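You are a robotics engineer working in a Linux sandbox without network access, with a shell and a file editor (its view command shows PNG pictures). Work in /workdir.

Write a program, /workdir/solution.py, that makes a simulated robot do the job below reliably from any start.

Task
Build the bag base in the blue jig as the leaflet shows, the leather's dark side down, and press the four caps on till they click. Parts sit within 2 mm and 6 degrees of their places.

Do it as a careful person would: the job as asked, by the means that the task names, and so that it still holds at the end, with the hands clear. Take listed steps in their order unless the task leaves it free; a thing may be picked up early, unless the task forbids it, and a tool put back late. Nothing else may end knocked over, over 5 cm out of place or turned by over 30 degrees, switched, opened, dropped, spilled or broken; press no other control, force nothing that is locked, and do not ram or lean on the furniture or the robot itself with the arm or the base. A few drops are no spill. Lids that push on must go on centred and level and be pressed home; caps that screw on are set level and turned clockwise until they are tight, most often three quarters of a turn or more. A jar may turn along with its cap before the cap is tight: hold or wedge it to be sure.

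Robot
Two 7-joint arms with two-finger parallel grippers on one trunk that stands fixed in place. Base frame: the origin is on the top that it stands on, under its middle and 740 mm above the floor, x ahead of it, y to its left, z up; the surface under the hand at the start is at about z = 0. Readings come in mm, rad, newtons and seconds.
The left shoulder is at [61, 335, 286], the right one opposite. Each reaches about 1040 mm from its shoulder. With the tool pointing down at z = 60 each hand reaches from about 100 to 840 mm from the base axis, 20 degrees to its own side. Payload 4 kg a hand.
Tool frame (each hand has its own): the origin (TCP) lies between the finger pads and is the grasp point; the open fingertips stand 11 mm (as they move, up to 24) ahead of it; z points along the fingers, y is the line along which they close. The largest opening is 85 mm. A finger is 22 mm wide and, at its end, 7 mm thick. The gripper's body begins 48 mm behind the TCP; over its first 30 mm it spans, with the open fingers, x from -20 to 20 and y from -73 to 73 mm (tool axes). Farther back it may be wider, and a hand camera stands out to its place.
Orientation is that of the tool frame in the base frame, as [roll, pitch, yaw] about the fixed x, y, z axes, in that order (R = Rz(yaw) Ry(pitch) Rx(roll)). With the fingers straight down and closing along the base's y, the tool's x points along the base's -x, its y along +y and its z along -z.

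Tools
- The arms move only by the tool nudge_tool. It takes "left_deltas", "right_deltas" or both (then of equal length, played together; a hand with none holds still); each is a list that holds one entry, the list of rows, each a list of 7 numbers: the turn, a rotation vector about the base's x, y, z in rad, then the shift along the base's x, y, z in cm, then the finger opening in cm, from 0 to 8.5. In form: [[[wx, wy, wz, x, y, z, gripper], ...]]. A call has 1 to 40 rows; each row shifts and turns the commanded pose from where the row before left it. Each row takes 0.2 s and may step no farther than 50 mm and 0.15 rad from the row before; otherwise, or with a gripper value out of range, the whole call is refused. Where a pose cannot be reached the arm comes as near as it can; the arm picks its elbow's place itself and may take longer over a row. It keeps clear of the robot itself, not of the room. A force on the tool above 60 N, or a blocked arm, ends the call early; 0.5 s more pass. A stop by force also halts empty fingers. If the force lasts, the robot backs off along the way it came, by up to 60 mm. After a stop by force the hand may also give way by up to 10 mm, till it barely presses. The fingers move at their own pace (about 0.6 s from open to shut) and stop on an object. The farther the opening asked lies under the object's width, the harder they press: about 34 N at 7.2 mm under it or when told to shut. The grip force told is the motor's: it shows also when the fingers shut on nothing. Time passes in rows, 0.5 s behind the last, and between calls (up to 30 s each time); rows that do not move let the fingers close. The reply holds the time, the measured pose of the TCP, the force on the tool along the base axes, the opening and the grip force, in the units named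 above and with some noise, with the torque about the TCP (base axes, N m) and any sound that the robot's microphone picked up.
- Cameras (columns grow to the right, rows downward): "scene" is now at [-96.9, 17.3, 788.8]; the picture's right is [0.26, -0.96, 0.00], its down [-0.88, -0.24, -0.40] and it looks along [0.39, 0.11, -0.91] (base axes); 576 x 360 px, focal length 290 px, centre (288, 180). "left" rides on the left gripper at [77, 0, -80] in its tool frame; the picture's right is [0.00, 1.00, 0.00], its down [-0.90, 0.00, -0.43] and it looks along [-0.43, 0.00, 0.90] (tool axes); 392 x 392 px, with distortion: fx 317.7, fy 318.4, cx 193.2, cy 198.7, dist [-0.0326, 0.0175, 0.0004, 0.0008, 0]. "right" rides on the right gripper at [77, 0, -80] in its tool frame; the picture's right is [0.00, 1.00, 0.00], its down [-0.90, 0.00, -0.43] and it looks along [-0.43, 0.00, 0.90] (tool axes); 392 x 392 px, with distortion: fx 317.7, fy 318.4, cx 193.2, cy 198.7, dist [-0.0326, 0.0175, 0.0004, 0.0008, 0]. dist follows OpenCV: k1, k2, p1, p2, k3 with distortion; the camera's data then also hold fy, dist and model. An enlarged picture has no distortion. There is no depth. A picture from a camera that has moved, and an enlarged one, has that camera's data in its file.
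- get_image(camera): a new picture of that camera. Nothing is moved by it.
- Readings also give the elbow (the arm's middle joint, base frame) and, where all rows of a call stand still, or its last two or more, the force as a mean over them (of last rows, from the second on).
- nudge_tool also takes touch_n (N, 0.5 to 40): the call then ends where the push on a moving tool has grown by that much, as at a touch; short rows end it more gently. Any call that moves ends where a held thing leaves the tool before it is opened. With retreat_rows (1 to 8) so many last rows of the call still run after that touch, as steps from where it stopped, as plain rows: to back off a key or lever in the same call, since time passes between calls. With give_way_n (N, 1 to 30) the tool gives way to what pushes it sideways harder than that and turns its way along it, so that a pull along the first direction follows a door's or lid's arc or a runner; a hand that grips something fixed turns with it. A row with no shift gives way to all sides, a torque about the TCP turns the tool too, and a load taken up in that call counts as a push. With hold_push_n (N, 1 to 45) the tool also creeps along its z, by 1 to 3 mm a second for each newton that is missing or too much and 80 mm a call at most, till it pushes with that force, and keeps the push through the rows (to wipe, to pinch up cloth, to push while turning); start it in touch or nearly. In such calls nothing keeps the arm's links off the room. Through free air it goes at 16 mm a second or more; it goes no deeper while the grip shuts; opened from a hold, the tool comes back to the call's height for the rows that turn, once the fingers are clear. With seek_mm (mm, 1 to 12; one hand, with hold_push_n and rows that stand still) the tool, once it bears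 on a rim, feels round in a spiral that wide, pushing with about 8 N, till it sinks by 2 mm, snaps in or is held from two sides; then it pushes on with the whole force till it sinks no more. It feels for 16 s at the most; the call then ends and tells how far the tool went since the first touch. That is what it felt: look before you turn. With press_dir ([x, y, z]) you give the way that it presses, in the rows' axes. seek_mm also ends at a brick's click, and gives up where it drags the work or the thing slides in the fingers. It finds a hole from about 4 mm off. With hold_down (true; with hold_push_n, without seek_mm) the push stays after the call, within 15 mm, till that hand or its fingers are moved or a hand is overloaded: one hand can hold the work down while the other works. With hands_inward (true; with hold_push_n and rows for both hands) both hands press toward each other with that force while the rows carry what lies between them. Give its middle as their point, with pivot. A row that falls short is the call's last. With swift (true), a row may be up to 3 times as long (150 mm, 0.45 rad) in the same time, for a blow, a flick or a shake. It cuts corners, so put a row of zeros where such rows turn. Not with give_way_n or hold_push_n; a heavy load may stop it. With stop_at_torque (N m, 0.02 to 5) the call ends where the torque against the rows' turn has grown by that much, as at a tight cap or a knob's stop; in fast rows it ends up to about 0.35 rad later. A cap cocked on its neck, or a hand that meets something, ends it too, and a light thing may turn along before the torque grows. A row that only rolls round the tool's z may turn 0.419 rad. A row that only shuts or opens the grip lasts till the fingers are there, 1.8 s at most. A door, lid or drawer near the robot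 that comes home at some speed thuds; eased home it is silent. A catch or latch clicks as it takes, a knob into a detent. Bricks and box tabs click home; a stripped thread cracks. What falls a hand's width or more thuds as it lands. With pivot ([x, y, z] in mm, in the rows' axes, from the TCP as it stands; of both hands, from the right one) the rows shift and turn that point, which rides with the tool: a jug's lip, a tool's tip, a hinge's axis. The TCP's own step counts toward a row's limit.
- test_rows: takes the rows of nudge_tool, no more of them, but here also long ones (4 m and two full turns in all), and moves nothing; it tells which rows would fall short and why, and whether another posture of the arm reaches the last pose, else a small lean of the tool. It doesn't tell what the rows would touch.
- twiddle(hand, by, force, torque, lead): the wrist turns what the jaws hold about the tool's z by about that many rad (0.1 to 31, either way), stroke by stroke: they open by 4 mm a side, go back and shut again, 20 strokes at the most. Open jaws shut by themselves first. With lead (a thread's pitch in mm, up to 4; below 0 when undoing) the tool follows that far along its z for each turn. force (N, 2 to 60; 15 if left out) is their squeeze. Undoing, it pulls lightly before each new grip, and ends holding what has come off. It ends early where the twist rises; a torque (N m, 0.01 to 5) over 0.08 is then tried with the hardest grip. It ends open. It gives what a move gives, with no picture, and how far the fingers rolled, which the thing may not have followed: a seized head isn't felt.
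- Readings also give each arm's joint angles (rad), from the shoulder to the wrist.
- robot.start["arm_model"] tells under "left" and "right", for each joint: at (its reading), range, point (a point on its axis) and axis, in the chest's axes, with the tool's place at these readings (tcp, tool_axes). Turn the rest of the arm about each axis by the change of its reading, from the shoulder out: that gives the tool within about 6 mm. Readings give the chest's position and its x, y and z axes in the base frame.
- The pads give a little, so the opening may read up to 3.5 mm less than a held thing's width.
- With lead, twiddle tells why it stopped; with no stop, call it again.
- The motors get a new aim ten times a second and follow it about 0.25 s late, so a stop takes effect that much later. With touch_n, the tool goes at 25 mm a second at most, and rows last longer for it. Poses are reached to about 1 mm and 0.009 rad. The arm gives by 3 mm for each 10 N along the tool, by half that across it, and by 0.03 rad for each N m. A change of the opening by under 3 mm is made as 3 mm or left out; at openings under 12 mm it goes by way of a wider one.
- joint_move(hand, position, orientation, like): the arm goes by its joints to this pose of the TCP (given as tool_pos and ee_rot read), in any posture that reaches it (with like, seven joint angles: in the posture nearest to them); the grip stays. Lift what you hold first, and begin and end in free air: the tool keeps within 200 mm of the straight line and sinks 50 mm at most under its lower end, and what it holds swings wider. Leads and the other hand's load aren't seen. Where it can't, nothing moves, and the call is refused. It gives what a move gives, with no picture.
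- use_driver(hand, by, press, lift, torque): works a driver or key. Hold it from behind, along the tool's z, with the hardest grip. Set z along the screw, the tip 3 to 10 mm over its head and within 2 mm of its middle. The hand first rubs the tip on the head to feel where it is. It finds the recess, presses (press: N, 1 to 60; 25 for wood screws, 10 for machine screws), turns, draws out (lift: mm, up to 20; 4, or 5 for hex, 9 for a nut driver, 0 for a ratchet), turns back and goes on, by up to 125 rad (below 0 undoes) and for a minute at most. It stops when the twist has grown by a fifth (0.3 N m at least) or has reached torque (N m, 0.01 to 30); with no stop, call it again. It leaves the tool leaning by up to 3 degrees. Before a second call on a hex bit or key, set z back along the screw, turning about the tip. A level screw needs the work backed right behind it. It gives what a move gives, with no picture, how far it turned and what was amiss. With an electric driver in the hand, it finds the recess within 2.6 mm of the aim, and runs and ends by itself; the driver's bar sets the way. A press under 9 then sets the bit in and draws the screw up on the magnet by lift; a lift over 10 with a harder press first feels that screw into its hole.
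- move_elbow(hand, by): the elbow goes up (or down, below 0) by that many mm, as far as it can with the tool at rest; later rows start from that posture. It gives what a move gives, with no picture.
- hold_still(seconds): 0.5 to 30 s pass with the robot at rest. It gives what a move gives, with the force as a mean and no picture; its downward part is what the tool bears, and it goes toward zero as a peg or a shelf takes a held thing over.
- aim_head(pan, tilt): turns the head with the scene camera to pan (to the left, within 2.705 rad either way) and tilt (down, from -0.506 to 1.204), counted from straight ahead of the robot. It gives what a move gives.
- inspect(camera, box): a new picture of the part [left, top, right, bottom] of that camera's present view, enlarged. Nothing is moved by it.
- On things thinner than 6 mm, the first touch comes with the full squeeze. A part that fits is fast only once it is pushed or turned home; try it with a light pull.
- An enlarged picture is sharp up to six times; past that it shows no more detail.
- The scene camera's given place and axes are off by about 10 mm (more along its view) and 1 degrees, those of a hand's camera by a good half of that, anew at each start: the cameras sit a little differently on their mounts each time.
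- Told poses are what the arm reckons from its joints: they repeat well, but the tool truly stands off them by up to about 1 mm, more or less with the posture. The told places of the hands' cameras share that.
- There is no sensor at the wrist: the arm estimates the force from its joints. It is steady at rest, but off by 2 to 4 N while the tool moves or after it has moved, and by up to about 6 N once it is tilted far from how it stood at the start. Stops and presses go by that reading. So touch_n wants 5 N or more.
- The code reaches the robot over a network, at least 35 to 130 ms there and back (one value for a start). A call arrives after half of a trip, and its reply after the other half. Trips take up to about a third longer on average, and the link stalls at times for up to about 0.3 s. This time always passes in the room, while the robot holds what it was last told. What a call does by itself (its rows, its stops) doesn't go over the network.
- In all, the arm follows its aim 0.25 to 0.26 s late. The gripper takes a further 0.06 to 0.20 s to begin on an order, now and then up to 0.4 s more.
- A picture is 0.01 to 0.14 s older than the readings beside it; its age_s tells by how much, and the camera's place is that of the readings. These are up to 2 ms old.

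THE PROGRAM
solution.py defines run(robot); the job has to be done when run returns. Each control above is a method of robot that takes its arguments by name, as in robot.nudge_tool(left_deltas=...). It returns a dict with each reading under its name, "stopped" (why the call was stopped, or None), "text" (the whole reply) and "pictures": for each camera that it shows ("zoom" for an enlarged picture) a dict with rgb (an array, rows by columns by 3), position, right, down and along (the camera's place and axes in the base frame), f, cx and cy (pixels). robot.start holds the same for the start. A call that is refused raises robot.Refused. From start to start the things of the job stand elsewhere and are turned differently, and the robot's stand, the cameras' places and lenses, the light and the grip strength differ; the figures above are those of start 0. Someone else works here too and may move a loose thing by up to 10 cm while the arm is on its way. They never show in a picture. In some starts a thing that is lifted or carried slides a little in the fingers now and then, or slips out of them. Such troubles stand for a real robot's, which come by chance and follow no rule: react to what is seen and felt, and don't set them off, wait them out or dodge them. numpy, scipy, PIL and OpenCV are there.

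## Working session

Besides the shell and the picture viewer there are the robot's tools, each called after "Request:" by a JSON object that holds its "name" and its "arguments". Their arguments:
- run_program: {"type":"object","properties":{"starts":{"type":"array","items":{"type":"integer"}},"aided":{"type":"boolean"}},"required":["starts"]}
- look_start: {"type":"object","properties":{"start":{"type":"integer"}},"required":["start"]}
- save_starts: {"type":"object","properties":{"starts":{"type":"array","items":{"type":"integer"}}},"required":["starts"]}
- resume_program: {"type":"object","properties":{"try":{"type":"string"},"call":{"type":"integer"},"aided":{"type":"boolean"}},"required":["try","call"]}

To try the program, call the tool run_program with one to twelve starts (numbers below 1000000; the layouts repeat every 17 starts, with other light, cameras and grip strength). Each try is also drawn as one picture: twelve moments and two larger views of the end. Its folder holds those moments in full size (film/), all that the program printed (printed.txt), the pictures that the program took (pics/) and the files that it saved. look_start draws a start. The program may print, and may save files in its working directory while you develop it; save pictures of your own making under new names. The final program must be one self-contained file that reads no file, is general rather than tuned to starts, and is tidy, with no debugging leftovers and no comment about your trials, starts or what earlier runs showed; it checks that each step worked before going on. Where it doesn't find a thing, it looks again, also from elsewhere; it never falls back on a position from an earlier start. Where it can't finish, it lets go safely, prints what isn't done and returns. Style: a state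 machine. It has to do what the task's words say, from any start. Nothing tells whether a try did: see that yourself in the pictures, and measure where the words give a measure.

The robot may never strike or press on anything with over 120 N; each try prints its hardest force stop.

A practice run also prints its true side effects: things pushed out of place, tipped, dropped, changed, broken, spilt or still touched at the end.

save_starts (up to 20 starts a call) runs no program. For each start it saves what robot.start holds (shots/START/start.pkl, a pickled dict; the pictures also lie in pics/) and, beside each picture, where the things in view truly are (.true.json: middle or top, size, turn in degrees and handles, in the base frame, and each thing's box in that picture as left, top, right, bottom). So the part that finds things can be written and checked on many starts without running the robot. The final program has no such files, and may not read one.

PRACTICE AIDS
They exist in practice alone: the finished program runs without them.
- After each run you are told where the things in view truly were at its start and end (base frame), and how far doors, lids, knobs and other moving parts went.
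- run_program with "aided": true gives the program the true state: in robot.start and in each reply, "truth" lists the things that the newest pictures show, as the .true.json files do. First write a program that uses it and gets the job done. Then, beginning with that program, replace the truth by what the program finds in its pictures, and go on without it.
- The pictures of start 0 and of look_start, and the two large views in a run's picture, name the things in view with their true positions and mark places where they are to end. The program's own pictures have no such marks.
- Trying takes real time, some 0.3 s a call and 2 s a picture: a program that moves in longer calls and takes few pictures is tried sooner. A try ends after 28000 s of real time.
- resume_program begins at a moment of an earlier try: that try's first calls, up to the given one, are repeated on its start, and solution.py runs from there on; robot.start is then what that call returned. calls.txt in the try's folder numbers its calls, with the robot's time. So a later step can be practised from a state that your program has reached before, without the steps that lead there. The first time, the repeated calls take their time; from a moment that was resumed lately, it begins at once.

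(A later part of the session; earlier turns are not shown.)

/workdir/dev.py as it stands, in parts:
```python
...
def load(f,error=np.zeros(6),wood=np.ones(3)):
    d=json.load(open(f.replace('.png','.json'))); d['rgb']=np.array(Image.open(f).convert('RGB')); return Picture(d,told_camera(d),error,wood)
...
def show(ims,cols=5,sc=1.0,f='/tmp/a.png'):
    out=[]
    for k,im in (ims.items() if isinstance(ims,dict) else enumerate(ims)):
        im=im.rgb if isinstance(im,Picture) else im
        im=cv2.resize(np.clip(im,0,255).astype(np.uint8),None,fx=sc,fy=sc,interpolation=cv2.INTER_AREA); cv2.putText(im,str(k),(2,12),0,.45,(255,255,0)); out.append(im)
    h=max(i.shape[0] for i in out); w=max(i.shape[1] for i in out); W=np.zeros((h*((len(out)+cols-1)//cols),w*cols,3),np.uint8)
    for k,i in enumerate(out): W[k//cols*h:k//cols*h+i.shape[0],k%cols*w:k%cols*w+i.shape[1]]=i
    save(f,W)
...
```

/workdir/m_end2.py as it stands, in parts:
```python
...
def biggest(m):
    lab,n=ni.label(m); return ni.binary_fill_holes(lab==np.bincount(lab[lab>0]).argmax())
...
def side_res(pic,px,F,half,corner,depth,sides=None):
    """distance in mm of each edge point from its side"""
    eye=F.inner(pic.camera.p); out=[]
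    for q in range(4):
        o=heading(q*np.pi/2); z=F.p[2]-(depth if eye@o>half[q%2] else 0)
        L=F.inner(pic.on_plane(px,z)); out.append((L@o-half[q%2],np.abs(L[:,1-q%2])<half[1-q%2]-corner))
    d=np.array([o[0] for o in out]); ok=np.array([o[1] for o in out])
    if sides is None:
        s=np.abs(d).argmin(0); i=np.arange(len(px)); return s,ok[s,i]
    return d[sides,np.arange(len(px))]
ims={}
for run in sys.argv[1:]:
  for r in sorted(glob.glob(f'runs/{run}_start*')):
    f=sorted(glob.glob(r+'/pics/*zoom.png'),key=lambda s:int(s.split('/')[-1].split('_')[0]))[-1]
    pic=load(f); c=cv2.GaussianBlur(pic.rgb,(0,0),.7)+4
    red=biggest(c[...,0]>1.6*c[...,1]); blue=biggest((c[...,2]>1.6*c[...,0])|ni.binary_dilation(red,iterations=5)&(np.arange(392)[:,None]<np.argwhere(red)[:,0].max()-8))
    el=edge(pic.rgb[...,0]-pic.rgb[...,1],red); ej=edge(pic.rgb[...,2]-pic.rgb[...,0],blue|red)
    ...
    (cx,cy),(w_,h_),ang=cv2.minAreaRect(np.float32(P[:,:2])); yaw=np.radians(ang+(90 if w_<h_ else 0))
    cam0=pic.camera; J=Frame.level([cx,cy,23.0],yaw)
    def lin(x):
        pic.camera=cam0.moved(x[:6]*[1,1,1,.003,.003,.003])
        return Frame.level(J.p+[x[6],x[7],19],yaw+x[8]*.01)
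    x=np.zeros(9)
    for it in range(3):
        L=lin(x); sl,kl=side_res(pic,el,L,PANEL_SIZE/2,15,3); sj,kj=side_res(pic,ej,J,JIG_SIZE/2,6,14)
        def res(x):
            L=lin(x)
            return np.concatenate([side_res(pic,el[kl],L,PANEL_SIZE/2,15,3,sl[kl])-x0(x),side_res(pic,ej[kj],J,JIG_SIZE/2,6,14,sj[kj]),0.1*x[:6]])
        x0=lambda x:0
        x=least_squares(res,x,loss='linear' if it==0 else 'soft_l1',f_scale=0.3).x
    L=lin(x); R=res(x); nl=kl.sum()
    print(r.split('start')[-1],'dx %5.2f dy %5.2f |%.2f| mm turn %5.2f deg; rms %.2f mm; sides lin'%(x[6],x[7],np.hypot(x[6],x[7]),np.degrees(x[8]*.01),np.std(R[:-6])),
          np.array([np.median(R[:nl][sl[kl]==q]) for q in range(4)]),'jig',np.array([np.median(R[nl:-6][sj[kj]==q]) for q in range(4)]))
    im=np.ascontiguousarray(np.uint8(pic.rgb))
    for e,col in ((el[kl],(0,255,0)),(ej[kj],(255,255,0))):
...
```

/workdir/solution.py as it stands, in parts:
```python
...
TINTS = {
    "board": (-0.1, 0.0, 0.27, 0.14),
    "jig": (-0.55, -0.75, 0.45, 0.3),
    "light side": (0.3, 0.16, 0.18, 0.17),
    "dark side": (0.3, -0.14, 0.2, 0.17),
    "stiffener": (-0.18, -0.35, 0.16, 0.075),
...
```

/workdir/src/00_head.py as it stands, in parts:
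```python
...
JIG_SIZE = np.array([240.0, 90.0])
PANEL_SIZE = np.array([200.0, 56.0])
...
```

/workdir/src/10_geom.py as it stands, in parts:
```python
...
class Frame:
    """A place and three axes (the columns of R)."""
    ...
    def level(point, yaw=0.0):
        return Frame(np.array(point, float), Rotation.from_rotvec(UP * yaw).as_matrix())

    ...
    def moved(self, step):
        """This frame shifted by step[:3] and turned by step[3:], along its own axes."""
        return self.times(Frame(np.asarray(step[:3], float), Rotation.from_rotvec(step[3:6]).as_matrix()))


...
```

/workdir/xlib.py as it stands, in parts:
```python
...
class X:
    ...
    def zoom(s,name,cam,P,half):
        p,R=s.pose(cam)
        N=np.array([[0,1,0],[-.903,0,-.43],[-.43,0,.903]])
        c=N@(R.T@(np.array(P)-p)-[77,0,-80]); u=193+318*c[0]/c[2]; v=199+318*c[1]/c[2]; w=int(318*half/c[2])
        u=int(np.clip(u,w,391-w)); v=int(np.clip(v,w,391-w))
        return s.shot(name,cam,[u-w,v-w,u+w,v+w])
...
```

View /tmp/a.png

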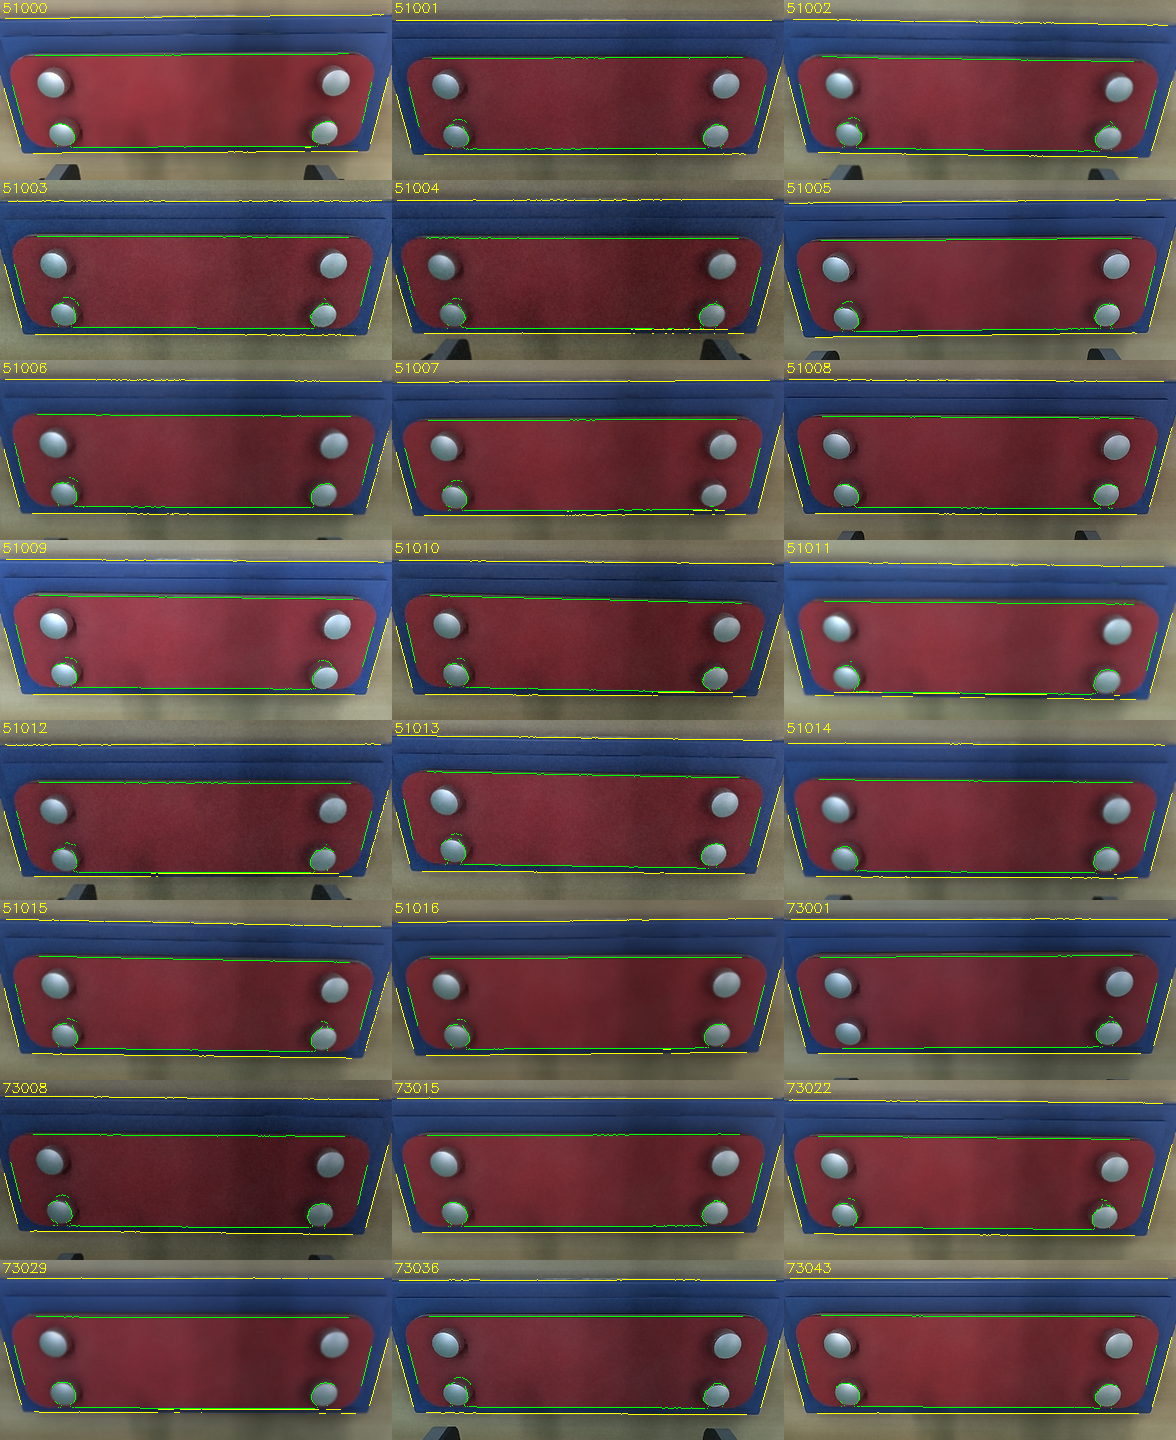

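```bash
cd /workdir && python - <<'EOF'
s=open('m_end2.py').read()
s=s.replace("np.abs(L[:,1-q%2])<half[1-q%2]-corner))","np.abs(L[:,1-q%2])<(55 if q%2 and half[0]<110 else half[1-q%2]-corner)))")
s=s.replace("s=np.abs(d).argmin(0); i=np.arange(len(px)); return s,ok[s,i]","s=np.abs(d).argmin(0); i=np.arange(len(px)); return s,ok[s,i]&(np.abs(d[s,i])<LIM)")
s=s.replace("    for it in range(3):\n","    for it,LIM in enumerate((8,5,2.5,1.5)):\n")
s=s.replace("blue=biggest((c[...,2]>1.6*c[...,0])|","blue=biggest(ni.binary_closing((c[...,2]>1.25*c[...,0])&(c[...,2]>1.25*c[...,1])|red,iterations=2)|")
open('m_end2.py','w').write(s)
EOF
python m_end2.py 058 059
```

```text
51000 dx -2.79 dy -1.23 |3.05| mm turn -0.30 deg; rms 0.64 mm; sides lin [0.35 0.34 0.34 1.63] jig [ 0.2  -0.17  0.21 -0.23]
51001 dx -3.53 dy  1.60 |3.88| mm turn  0.33 deg; rms 0.60 mm; sides lin [0.24 0.16 0.36 1.94] jig [ 0.2  -0.11  0.2  -0.13]
51002 dx -4.58 dy -1.14 |4.72| mm turn  0.13 deg; rms 0.37 mm; sides lin [0.28 0.   0.3   nan] jig [ 0.14 -0.05  0.08 -0.05]
51003 dx -3.90 dy -1.25 |4.09| mm turn -0.07 deg; rms 0.62 mm; sides lin [0.29 0.39 0.34 1.54] jig [ 0.2  -0.18  0.24 -0.23]
51004 dx -4.35 dy -0.09 |4.35| mm turn -0.24 deg; rms 0.38 mm; sides lin [0.29 0.01 0.19 2.35] jig [ 0.06 -0.04  0.09 -0.05]
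51005 dx -2.48 dy  1.18 |2.74| mm turn -0.14 deg; rms 0.60 mm; sides lin [0.44 0.48 0.37 1.37] jig [ 0.19 -0.2   0.17 -0.25]
51006 dx -5.58 dy  0.32 |5.59| mm turn -0.08 deg; rms 0.36 mm; sides lin [0.28 0.   0.26  nan] jig [ 0.18 -0.04  0.09 -0.05]
51007 dx -2.36 dy -0.74 |2.48| mm turn -0.08 deg; rms 0.64 mm; sides lin [0.49 0.37 0.46 1.6 ] jig [ 0.1  -0.19  0.03 -0.23]
51008 dx  3.98 dy -16.48 |16.95| mm turn -0.12 deg; rms 0.24 mm; sides lin [-0.02  0.22   nan  0.25] jig [  nan -0.07  0.1  -0.08]
51009 dx -4.72 dy -0.17 |4.72| mm turn -0.27 deg; rms 0.49 mm; sides lin [0.14 0.05 0.22 2.19] jig [ 0.24 -0.07  0.14 -0.08]
51010 dx -1.59 dy  0.49 |1.67| mm turn -0.32 deg; rms 0.55 mm; sides lin [0.56 0.23 0.61 0.37] jig [-0.1  -0.11 -0.18 -0.78]
51011 dx -0.51 dy -0.83 |0.97| mm turn -0.48 deg; rms 0.41 mm; sides lin [1.09 0.19 0.88 0.28] jig [-0.17 -0.05 -0.21 -0.37]
51012 dx -5.68 dy -0.33 |5.69| mm turn -0.51 deg; rms 0.46 mm; sides lin [ 0.28 -0.    0.25   nan] jig [ 0.04 -0.02  0.01 -0.06]
51013 dx -2.84 dy -0.83 |2.96| mm turn -0.49 deg; rms 0.57 mm; sides lin [0.42 0.49 0.43 1.26] jig [ 0.15 -0.21  0.14 -0.26]
51014 dx -4.75 dy -0.40 |4.77| mm turn -0.26 deg; rms 0.36 mm; sides lin [ 0.26 -0.    0.31   nan] jig [ 0.02 -0.03  0.04 -0.05]
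51015 dx -4.81 dy  0.07 |4.81| mm turn -0.13 deg; rms 0.46 mm; sides lin [0.27 0.03 0.25 2.23] jig [ 0.06 -0.06  0.05 -0.05]
51016 dx -4.49 dy  0.41 |4.51| mm turn -0.36 deg; rms 0.36 mm; sides lin [0.29 0.   0.29  nan] jig [ 0.15 -0.04  0.08 -0.05]
73001 dx -3.14 dy -1.12 |3.33| mm turn  0.22 deg; rms 0.60 mm; sides lin [0.35 0.46 0.37 1.35] jig [ 0.23 -0.2   0.18 -0.27]
73008 dx -2.36 dy -0.96 |2.55| mm turn  0.20 deg; rms 0.60 mm; sides lin [0.41 0.47 0.49 1.34] jig [ 0.18 -0.22  0.2  -0.28]
73015 dx -4.66 dy -0.09 |4.67| mm turn  0.22 deg; rms 0.44 mm; sides lin [0.2  0.03 0.3  2.23] jig [ 0.15 -0.05  0.13 -0.06]
73022 dx -4.32 dy  0.07 |4.32| mm turn -0.17 deg; rms 0.64 mm; sides lin [0.35 0.21 0.35 1.86] jig [ 0.11 -0.13  0.1  -0.16]
73029 dx -0.38 dy  0.66 |0.76| mm turn  0.69 deg; rms 0.44 mm; sides lin [0.7  0.23 1.08 0.35] jig [-0.16 -0.05 -0.24 -0.47]
73036 dx -4.35 dy  0.09 |4.35| mm turn  0.19 deg; rms 0.63 mm; sides lin [0.23 0.19 0.28 1.83] jig [ 0.27 -0.13  0.26 -0.17]
73043 dx -3.24 dy -0.27 |3.25| mm turn -0.19 deg; rms 0.59 mm; sides lin [0.31 0.47 0.3  1.34] jig [ 0.25 -0.19  0.22 -0.26]
numpy/_core/fromnumeric.py:3860: RuntimeWarning: Mean of empty slice.
  return _methods._mean(a, axis=axis, dtype=dtype,
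numpy/_core/_methods.py:144: RuntimeWarning: invalid value encountered in scalar divide
  ret = ret.dtype.type(ret / rcount)
```

View /tmp/a.png

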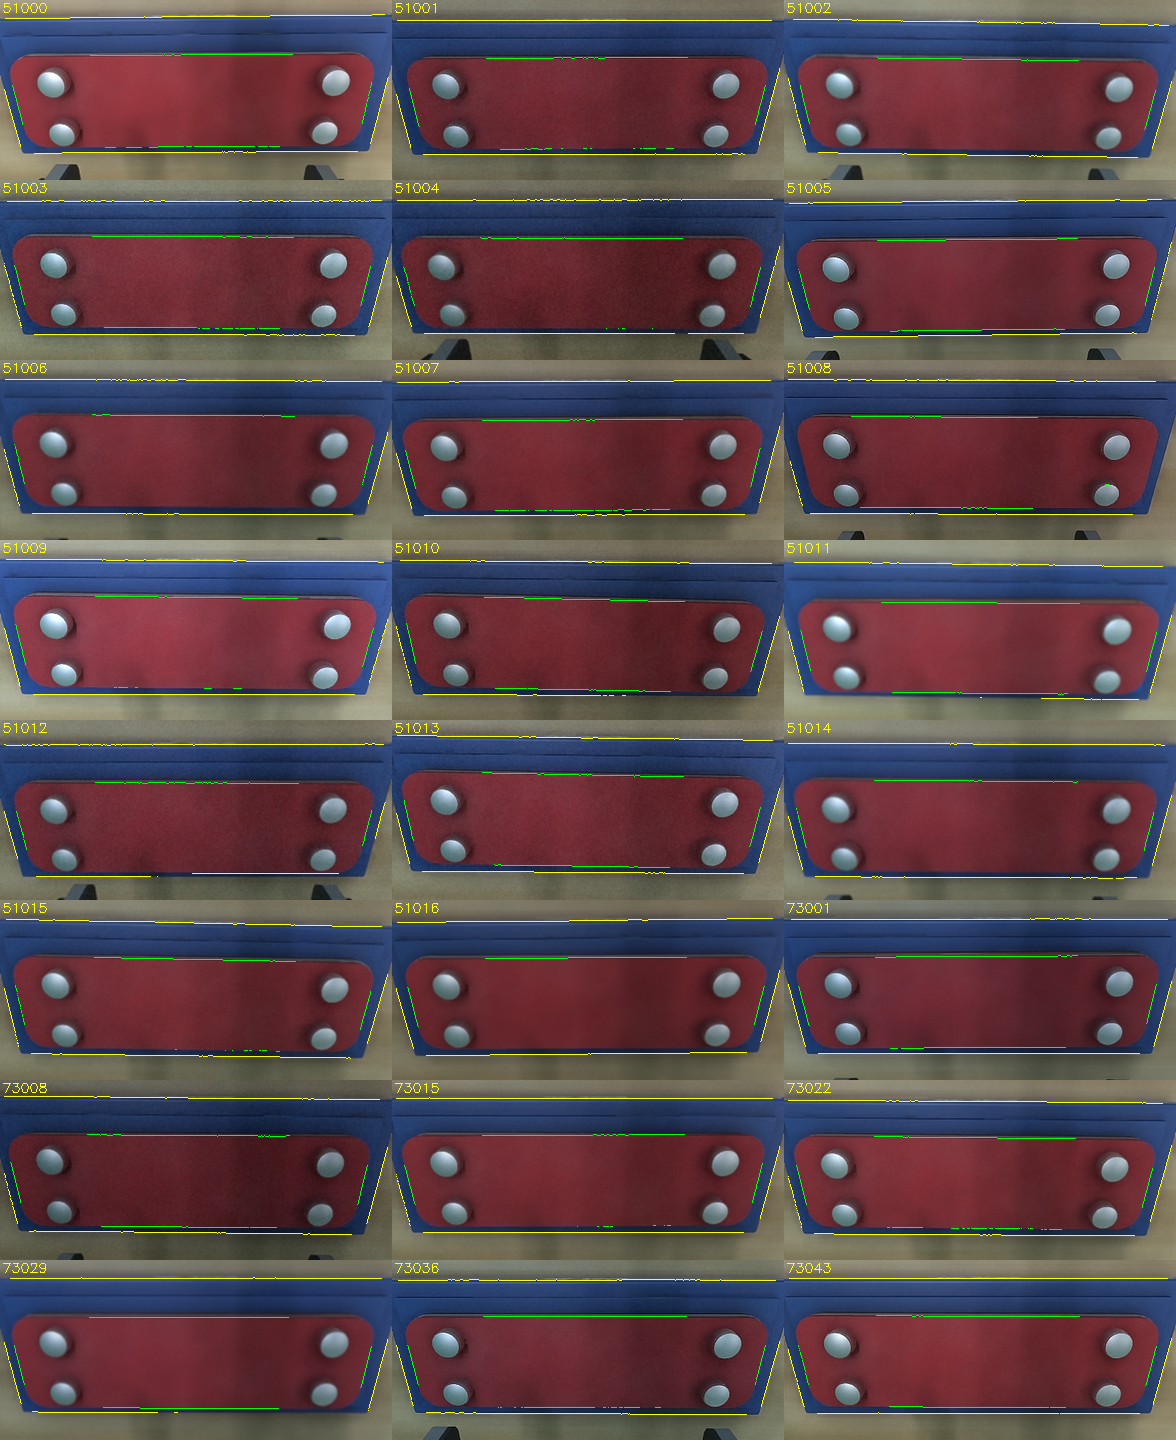

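```bash
cd /workdir && python - <<'EOF'
s=open('m_end2.py').read()
a=s.index("    cam0=pic.camera"); b=s.index("    im=np.ascontig")
s=s[:a]+'''    cam0=pic.camera
    def fr(x):
        pic.camera=cam0.moved([0,0,0,x[0]*.003,x[1]*.003,0]); 
        return Frame.level([cx+x[3]+x[6],cy+x[4]+x[7],42+x[2]],yaw+(x[5]+x[8])*.01),Frame.level([cx+x[3],cy+x[4],23+x[2]],yaw+x[5]*.01)
    x=np.zeros(11)
    for it,LIM in enumerate((10,6,3,2)):
        L,J=fr(x); sl,kl=side_res(pic,el,L,PANEL_SIZE/2,15,3); sj,kj=side_res(pic,ej,J,JIG_SIZE/2,6,14)
        def res(x):
            L,J=fr(x)
            a=side_res(pic,el[kl],L,PANEL_SIZE/2,15,3,sl[kl])-x[9]; b=side_res(pic,ej[kj],J,JIG_SIZE/2,6,14,sj[kj])-x[10]
            r=np.concatenate([a,b]); return np.concatenate([np.sign(r)*np.sqrt(2*(np.sqrt(1+(r/.3)**2)-1))*.3,1.0*x[:2],0.5*x[2:3],3*x[9:]])
        x=least_squares(res,x).x
    R=res(x); nl=kl.sum()
    print(r.split('start')[-1],'dx %5.2f dy %5.2f |%.2f| mm turn %5.2f deg; rms %.2f; cam'%(x[6],x[7],np.hypot(x[6],x[7]),np.degrees(x[8]*.01),np.std(R[:-5])),x[:3],'bias',x[9:],'lin',
          np.array([np.median(R[:nl][sl[kl]==q]) for q in range(4)]),'jig',np.array([np.median(R[nl:-5][sj[kj]==q]) for q in range(4)]))
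'''+s[b:]
open('m_end3.py','w').write(s)
EOF
python m_end3.py 058 059 2>/dev/null
```

```text
51000 dx  0.19 dy -1.49 |1.50| mm turn -0.16 deg; rms 0.09; cam [-0.33 -1.78 -8.  ] bias [-0.07 -1.27] lin [-0.13  0.02 -0.11  0.03] jig [ 0.1  -0.02  0.11 -0.06]
51001 dx -0.15 dy  1.42 |1.43| mm turn  0.18 deg; rms 0.10; cam [ 0.07  1.36 -0.61] bias [-0.04 -1.27] lin [-0.14  0.02 -0.13  0.03] jig [ 0.12 -0.04  0.2  -0.04]
51002 dx -0.13 dy -1.40 |1.41| mm turn  0.11 deg; rms 0.10; cam [-0.63 -1.94 -6.3 ] bias [-0.19 -1.59] lin [-0.12  0.02 -0.12  0.02] jig [ 0.11 -0.04  0.13 -0.04]
51003 dx -1.02 dy -1.43 |1.76| mm turn -0.21 deg; rms 0.10; cam [ 0.05 -1.59  0.51] bias [-0.12 -1.32] lin [-0.14  0.03 -0.13  0.02] jig [ 0.15 -0.05  0.16 -0.04]
51004 dx  0.24 dy -0.71 |0.75| mm turn -0.21 deg; rms 0.10; cam [-0.82  0.18 -4.44] bias [-0.27 -1.68] lin [-0.07  0.01 -0.09  0.01] jig [ 0.09 -0.05  0.19 -0.05]
51005 dx  0.17 dy  0.94 |0.95| mm turn -0.06 deg; rms 0.11; cam [0.   2.7  3.14] bias [-0.18 -1.34] lin [-0.11  0.02 -0.11  0.03] jig [ 0.11 -0.05  0.23 -0.05]
51006 dx -1.22 dy  0.01 |1.22| mm turn -0.03 deg; rms 0.10; cam [0.09 0.1  2.73] bias [-0.01 -1.43] lin [-0.1   0.02 -0.1   0.03] jig [ 0.12 -0.06  0.18 -0.05]
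51007 dx  0.47 dy -1.02 |1.12| mm turn  0.00 deg; rms 0.09; cam [0.24 0.06 5.31] bias [-0.1  -1.32] lin [-0.06  0.01 -0.06  0.01] jig [ 0.11 -0.04  0.18 -0.04]
51008 dx -65.82 dy 1405.62 |1407.16| mm turn 115.77 deg; rms 0.07; cam [ -0.64   0.17 -15.48] bias [-0.22  0.  ] lin [-0.1   0.01 -0.1   0.02] jig [nan nan nan nan]
51009 dx -0.55 dy -0.21 |0.59| mm turn -0.30 deg; rms 0.10; cam [-0.11  1.95  5.18] bias [-0.19 -1.5 ] lin [-0.07  0.01 -0.08  0.02] jig [ 0.17 -0.04  0.19 -0.05]
51010 dx -0.25 dy -0.98 |1.01| mm turn -0.86 deg; rms 0.10; cam [-0.06  1.27  1.81] bias [-0.15 -1.36] lin [-0.1   0.01 -0.09  0.02] jig [ 0.12 -0.04  0.16 -0.04]
51011 dx  0.44 dy  0.75 |0.87| mm turn  0.22 deg; rms 0.11; cam [ 0.41 -1.8  11.42] bias [-0.04 -1.37] lin [ 0.    0.    0.03 -0.01] jig [ 0.11 -0.04  0.11 -0.07]
51012 dx  0.26 dy  0.44 |0.51| mm turn -0.22 deg; rms 0.12; cam [-0.88 -1.47 -9.94] bias [-0.27 -1.74] lin [-0.17  0.02 -0.17  0.03] jig [ 0.12 -0.07  0.17 -0.17]
51013 dx -0.33 dy -1.23 |1.27| mm turn -0.43 deg; rms 0.09; cam [0.25 0.23 5.11] bias [-0.1  -1.24] lin [-0.05  0.01 -0.05  0.01] jig [ 0.1  -0.04  0.15 -0.04]
51014 dx -0.23 dy -0.94 |0.96| mm turn -0.23 deg; rms 0.09; cam [-0.14 -0.46  0.63] bias [-0.08 -1.54] lin [-0.08  0.01 -0.08  0.02] jig [ 0.11 -0.03  0.15 -0.06]
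51015 dx -0.76 dy -0.34 |0.84| mm turn -0.01 deg; rms 0.09; cam [0.04 0.31 3.46] bias [-0.12 -1.46] lin [-0.1   0.01 -0.09  0.02] jig [ 0.14 -0.06  0.18 -0.05]
51016 dx -0.21 dy  0.15 |0.26| mm turn -0.35 deg; rms 0.08; cam [-0.62  0.44 -8.32] bias [-0.14 -1.51] lin [-0.12  0.02 -0.12  0.02] jig [ 0.09 -0.04  0.12 -0.04]
73001 dx -0.44 dy -1.24 |1.32| mm turn  0.31 deg; rms 0.08; cam [ 0.1  -1.17  1.76] bias [-0.14 -1.32] lin [-0.07  0.02 -0.08  0.02] jig [ 0.13 -0.06  0.14 -0.05]
73008 dx -0.15 dy -1.40 |1.40| mm turn  0.17 deg; rms 0.12; cam [ 0.19 -1.8  -6.67] bias [ 0.04 -1.11] lin [-0.15  0.02 -0.13  0.03] jig [ 0.12 -0.03  0.15 -0.04]
73015 dx -0.65 dy -0.50 |0.82| mm turn  0.29 deg; rms 0.09; cam [0.07 0.33 1.57] bias [-0.09 -1.39] lin [-0.11  0.01 -0.09  0.01] jig [ 0.12 -0.04  0.2  -0.05]
73022 dx -0.93 dy -0.34 |0.99| mm turn -0.15 deg; rms 0.09; cam [-0.32  1.46 -2.81] bias [-0.15 -1.42] lin [-0.11  0.02 -0.11  0.03] jig [ 0.1  -0.04  0.17 -0.04]
73029 dx  0.62 dy -1.34 |1.47| mm turn -0.05 deg; rms 0.08; cam [-0.09 -1.13 -3.56] bias [-0.   -1.31] lin [-0.06  0.01 -0.07  0.02] jig [ 0.11 -0.03  0.11 -0.08]
73036 dx -0.78 dy -0.20 |0.80| mm turn  0.07 deg; rms 0.11; cam [-0.22 -2.46  0.68] bias [-0.22 -1.48] lin [-0.11  0.   -0.11  0.01] jig [ 0.15 -0.08  0.18 -0.06]
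73043 dx -0.18 dy -0.54 |0.57| mm turn -0.23 deg; rms 0.08; cam [-0.05 -0.74 10.18] bias [-0.27 -1.46] lin [-0.01  0.   -0.02 -0.01] jig [ 0.15 -0.04  0.17 -0.06]
```

```bash
cd /workdir && sed 's/(c\[...,2\]>1.25\*c\[...,0\])&(c\[...,2\]>1.25\*c\[...,1\])/(c[...,2]>1.5*c[...,0])/; s/_start\*/_start51008/' m_end3.py > m_end4.py && python m_end4.py 058 2>/dev/null | cut -c1-70
python - <<'EOF'
from dev import *
ims={}
for r in sorted(glob.glob('runs/05[89]_start*')):
    fs=sorted(glob.glob(r+'/pics/*zoom.png'),key=lambda s:int(s.split('/')[-1].split('_')[0]))
    last=json.load(open(fs[-1].replace('.png','.json'))); p0=np.array(last['position'])
    best=None
    for f in fs:
        d=json.load(open(f.replace('.png','.json')))
        if np.linalg.norm(np.array(d['position'])-p0)<25 and abs(d['f']-last['f'])<60:
            im=np.array(Image.open(f).convert('RGB')); c=im[160:210,130:260].reshape(-1,3).mean(0)
            if c[0]>1.25*c[1] and c[1]>1.15*c[2]: best=im[80:260]
    if best is not None: ims[r.split('start')[-1]]=best
    else: print('none',r)
show(ims,cols=4,sc=0.8)
EOF
sed -n 1789,1808p solution.py; head -3 runs/059_start73001/calls.txt; grep -c -i click runs/059_start73001/calls.txt; md5sum solution.py runs/058_start51000/solution.py runs/059_start73043/solution.py; cat runs/05[89]_start*/printed.txt | sed 's/in row [0-9]* //' | cut -c1-110 | sort | uniq -c; grep -l "left the tool" runs/05[89]_start*/printed.txt
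```

```text
51008 dx -19.40 dy 3171.55 |3171.61| mm turn -74.76 deg; rms 0.07; cam
    def press(self, k):
        """Press the cap that sits on this pin home with the closed fingertips."""
        arm, place = self.arm, self.places(CAP_HOME)[k]
        picture, yaw = self.look_from_above(place, 16)
        crown, support = locate_circle(picture, place, CROWN, 8)
        if support > 0.5 and level_distance(crown.p, place) < 4:
            arm.gap, arm.clicked = 0.0, False
            arm.travel(pose(crown.p + UP * 12, yaw))
            if arm.lower(CAP_HOME - 3, step=1.5) and arm.pose[2] < CAP_HOME + CAP_DOME + 3.5:
                arm.push(32.0)
            home = abs(arm.pose[2] - CAP_HOME - CAP_DOME) < 1
            arm.rise(TRAVEL_HEIGHT)
            self.caps[k] = home or arm.clicked
        if self.caps[k]:
            return self.inspect
        self.sightings["cap"].insert(0, Frame.level(at_height(crown.p, PIN_TOP)))
        return self.seek

    # -- states: after a setback, and the end

1 1.1 s nudge_tool
2 5.0 s joint_move
3 7.6 s joint_move
0
ffa69da3b41676601344f5459b2c2631  solution.py
ffa69da3b41676601344f5459b2c2631  runs/058_start51000/solution.py
ffa69da3b41676601344f5459b2c2631  runs/059_start73043/solution.py
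      1 Setback: the fingers missed the foot
      5 Setback: the foot could not be measured
      7 Setback: the left arm was stopped: stopped (left hand): the held thing left the tool; the commanded pose is no
      4 Setback: the right arm was stopped: stopped (right hand): the held thing left the tool; the commanded pose is 
     24 The bag base is built, and its four caps are pressed home.
      1 The cap did not go in.
      1 The foot did not go in.
runs/058_start51002/printed.txt
runs/058_start51010/printed.txt
runs/059_start73001/printed.txt
runs/059_start73008/printed.txt
runs/059_start73036/printed.txt
```

View /tmp/a.png

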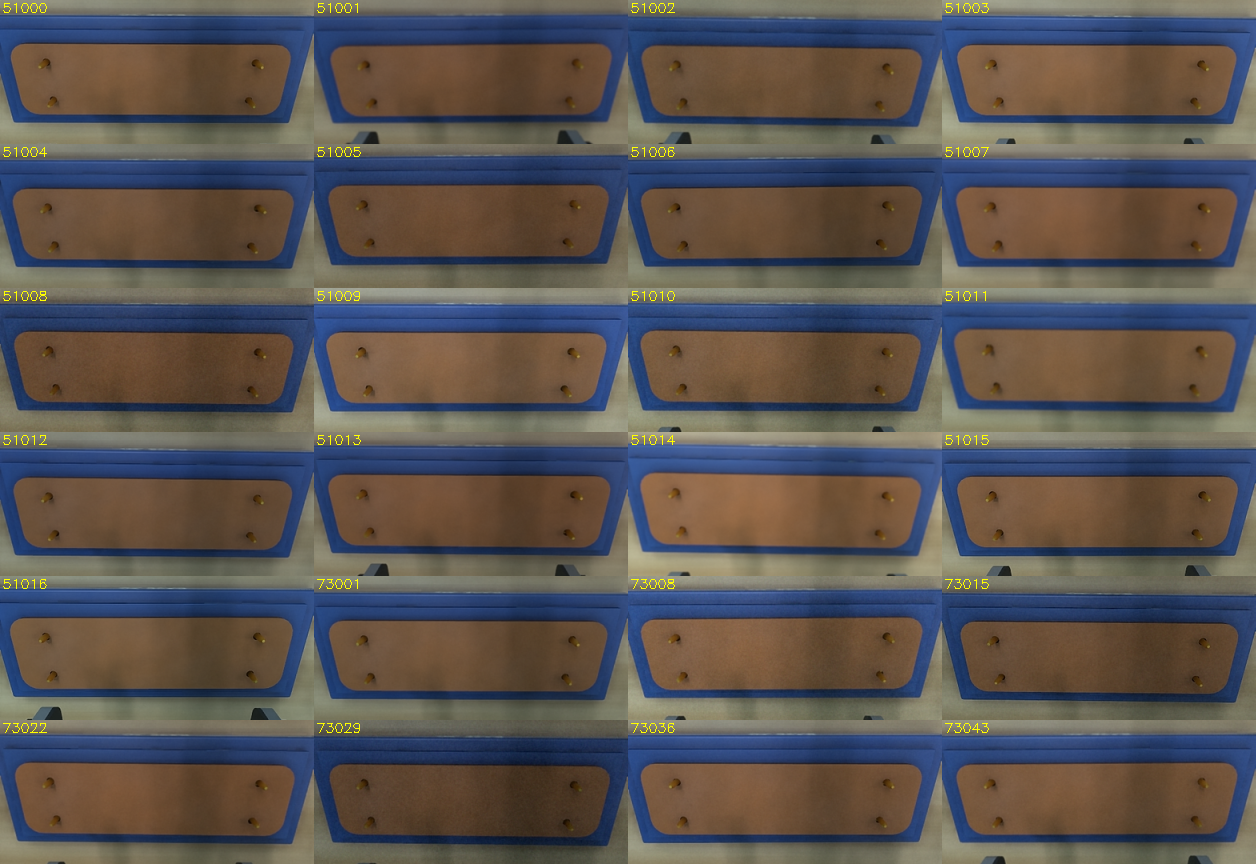

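```bash
cd /workdir && python - <<'EOF' 2>/dev/null
s=open('m_end3.py').read().replace('_start*','_start51008').replace("sys.argv[1:]","['058']")
s=s.replace("    red=biggest(c[...,0]>1.6*c[...,1]);","    red=biggest(c[...,0]>2.0*c[...,1]);")
exec(s)
print('light side',TINTS['light side'][:2],'dark side',TINTS['dark side'][:2])
for r in sorted(glob.glob('runs/05[89]_start*')):
    fs=sorted(glob.glob(r+'/pics/*zoom.png'),key=lambda s:int(s.split('/')[-1].split('_')[0]))
    last=json.load(open(fs[-1].replace('.png','.json'))); p0=np.array(last['position'])
    for f in fs:
        d=json.load(open(f.replace('.png','.json')))
        if np.linalg.norm(np.array(d['position'])-p0)<25 and abs(d['f']-last['f'])<60:
            im=np.array(Image.open(f).convert('RGB')).astype(float); c=im[160:210,130:260].reshape(-1,3).mean(0)
            if c[0]>1.25*c[1] and c[1]>1.15*c[2]: best=(c,np.median(im[245:300,110:280].reshape(-1,3),0))
    l=np.log(best[0]+4)-np.log(best[1]+4); print(r[-5:],'red %.2f yellow %.2f'%(l[0]-l[1],l[1]-l[2]),end=' | ')
EOF
echo; md5sum solution.py
```

```text
51008 dx -46.67 dy 3816.62 |3816.90| mm turn -0.09 deg; rms 0.07; cam [ -0.63   0.16 -15.48] bias [-0.22  0.  ] lin [-0.11  0.01 -0.1   0.02] jig [nan nan nan nan]
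light side (0.3, 0.16) dark side (0.3, -0.14)
51000 red 0.26 yellow 0.13 | 51001 red 0.28 yellow 0.13 | 51002 red 0.27 yellow 0.13 | 51003 red 0.27 yellow 0.13 | 51004 red 0.27 yellow 0.13 | 51005 red 0.28 yellow 0.14 | 51006 red 0.27 yellow 0.14 | 51007 red 0.28 yellow 0.14 | 51008 red 0.28 yellow 0.13 | 51009 red 0.28 yellow 0.13 | 51010 red 0.26 yellow 0.14 | 51011 red 0.29 yellow 0.13 | 51012 red 0.27 yellow 0.13 | 51013 red 0.27 yellow 0.13 | 51014 red 0.26 yellow 0.12 | 51015 red 0.27 yellow 0.13 | 51016 red 0.26 yellow 0.14 | 73001 red 0.29 yellow 0.13 | 73008 red 0.28 yellow 0.13 | 73015 red 0.27 yellow 0.13 | 73022 red 0.27 yellow 0.13 | 73029 red 0.28 yellow 0.14 | 73036 red 0.28 yellow 0.12 | 73043 red 0.28 yellow 0.13 | 
ffa69da3b41676601344f5459b2c2631  solution.py
```

```bash
cd /workdir && python - <<'EOF' 2>/dev/null | cut -c1-200
s=open('m_end3.py').read().replace('_start*','_start51008').replace("sys.argv[1:]","['058']")
s=s.replace("(10,6,3,2)","(25,15,10,6,3,2)")
exec(s)
EOF
md5sum solution.py sol_v2.py
```

```text
51008 dx -0.56 dy  0.65 |0.86| mm turn -0.10 deg; rms 0.09; cam [ -1.     1.24 -15.22] bias [-0.26 -1.5 ] lin [-0.18  0.03 -0.17  0.03] jig [ 0.09 -0.04  0.14 -0.04]
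ffa69da3b41676601344f5459b2c2631  solution.py
ffa69da3b41676601344f5459b2c2631  sol_v2.py
```

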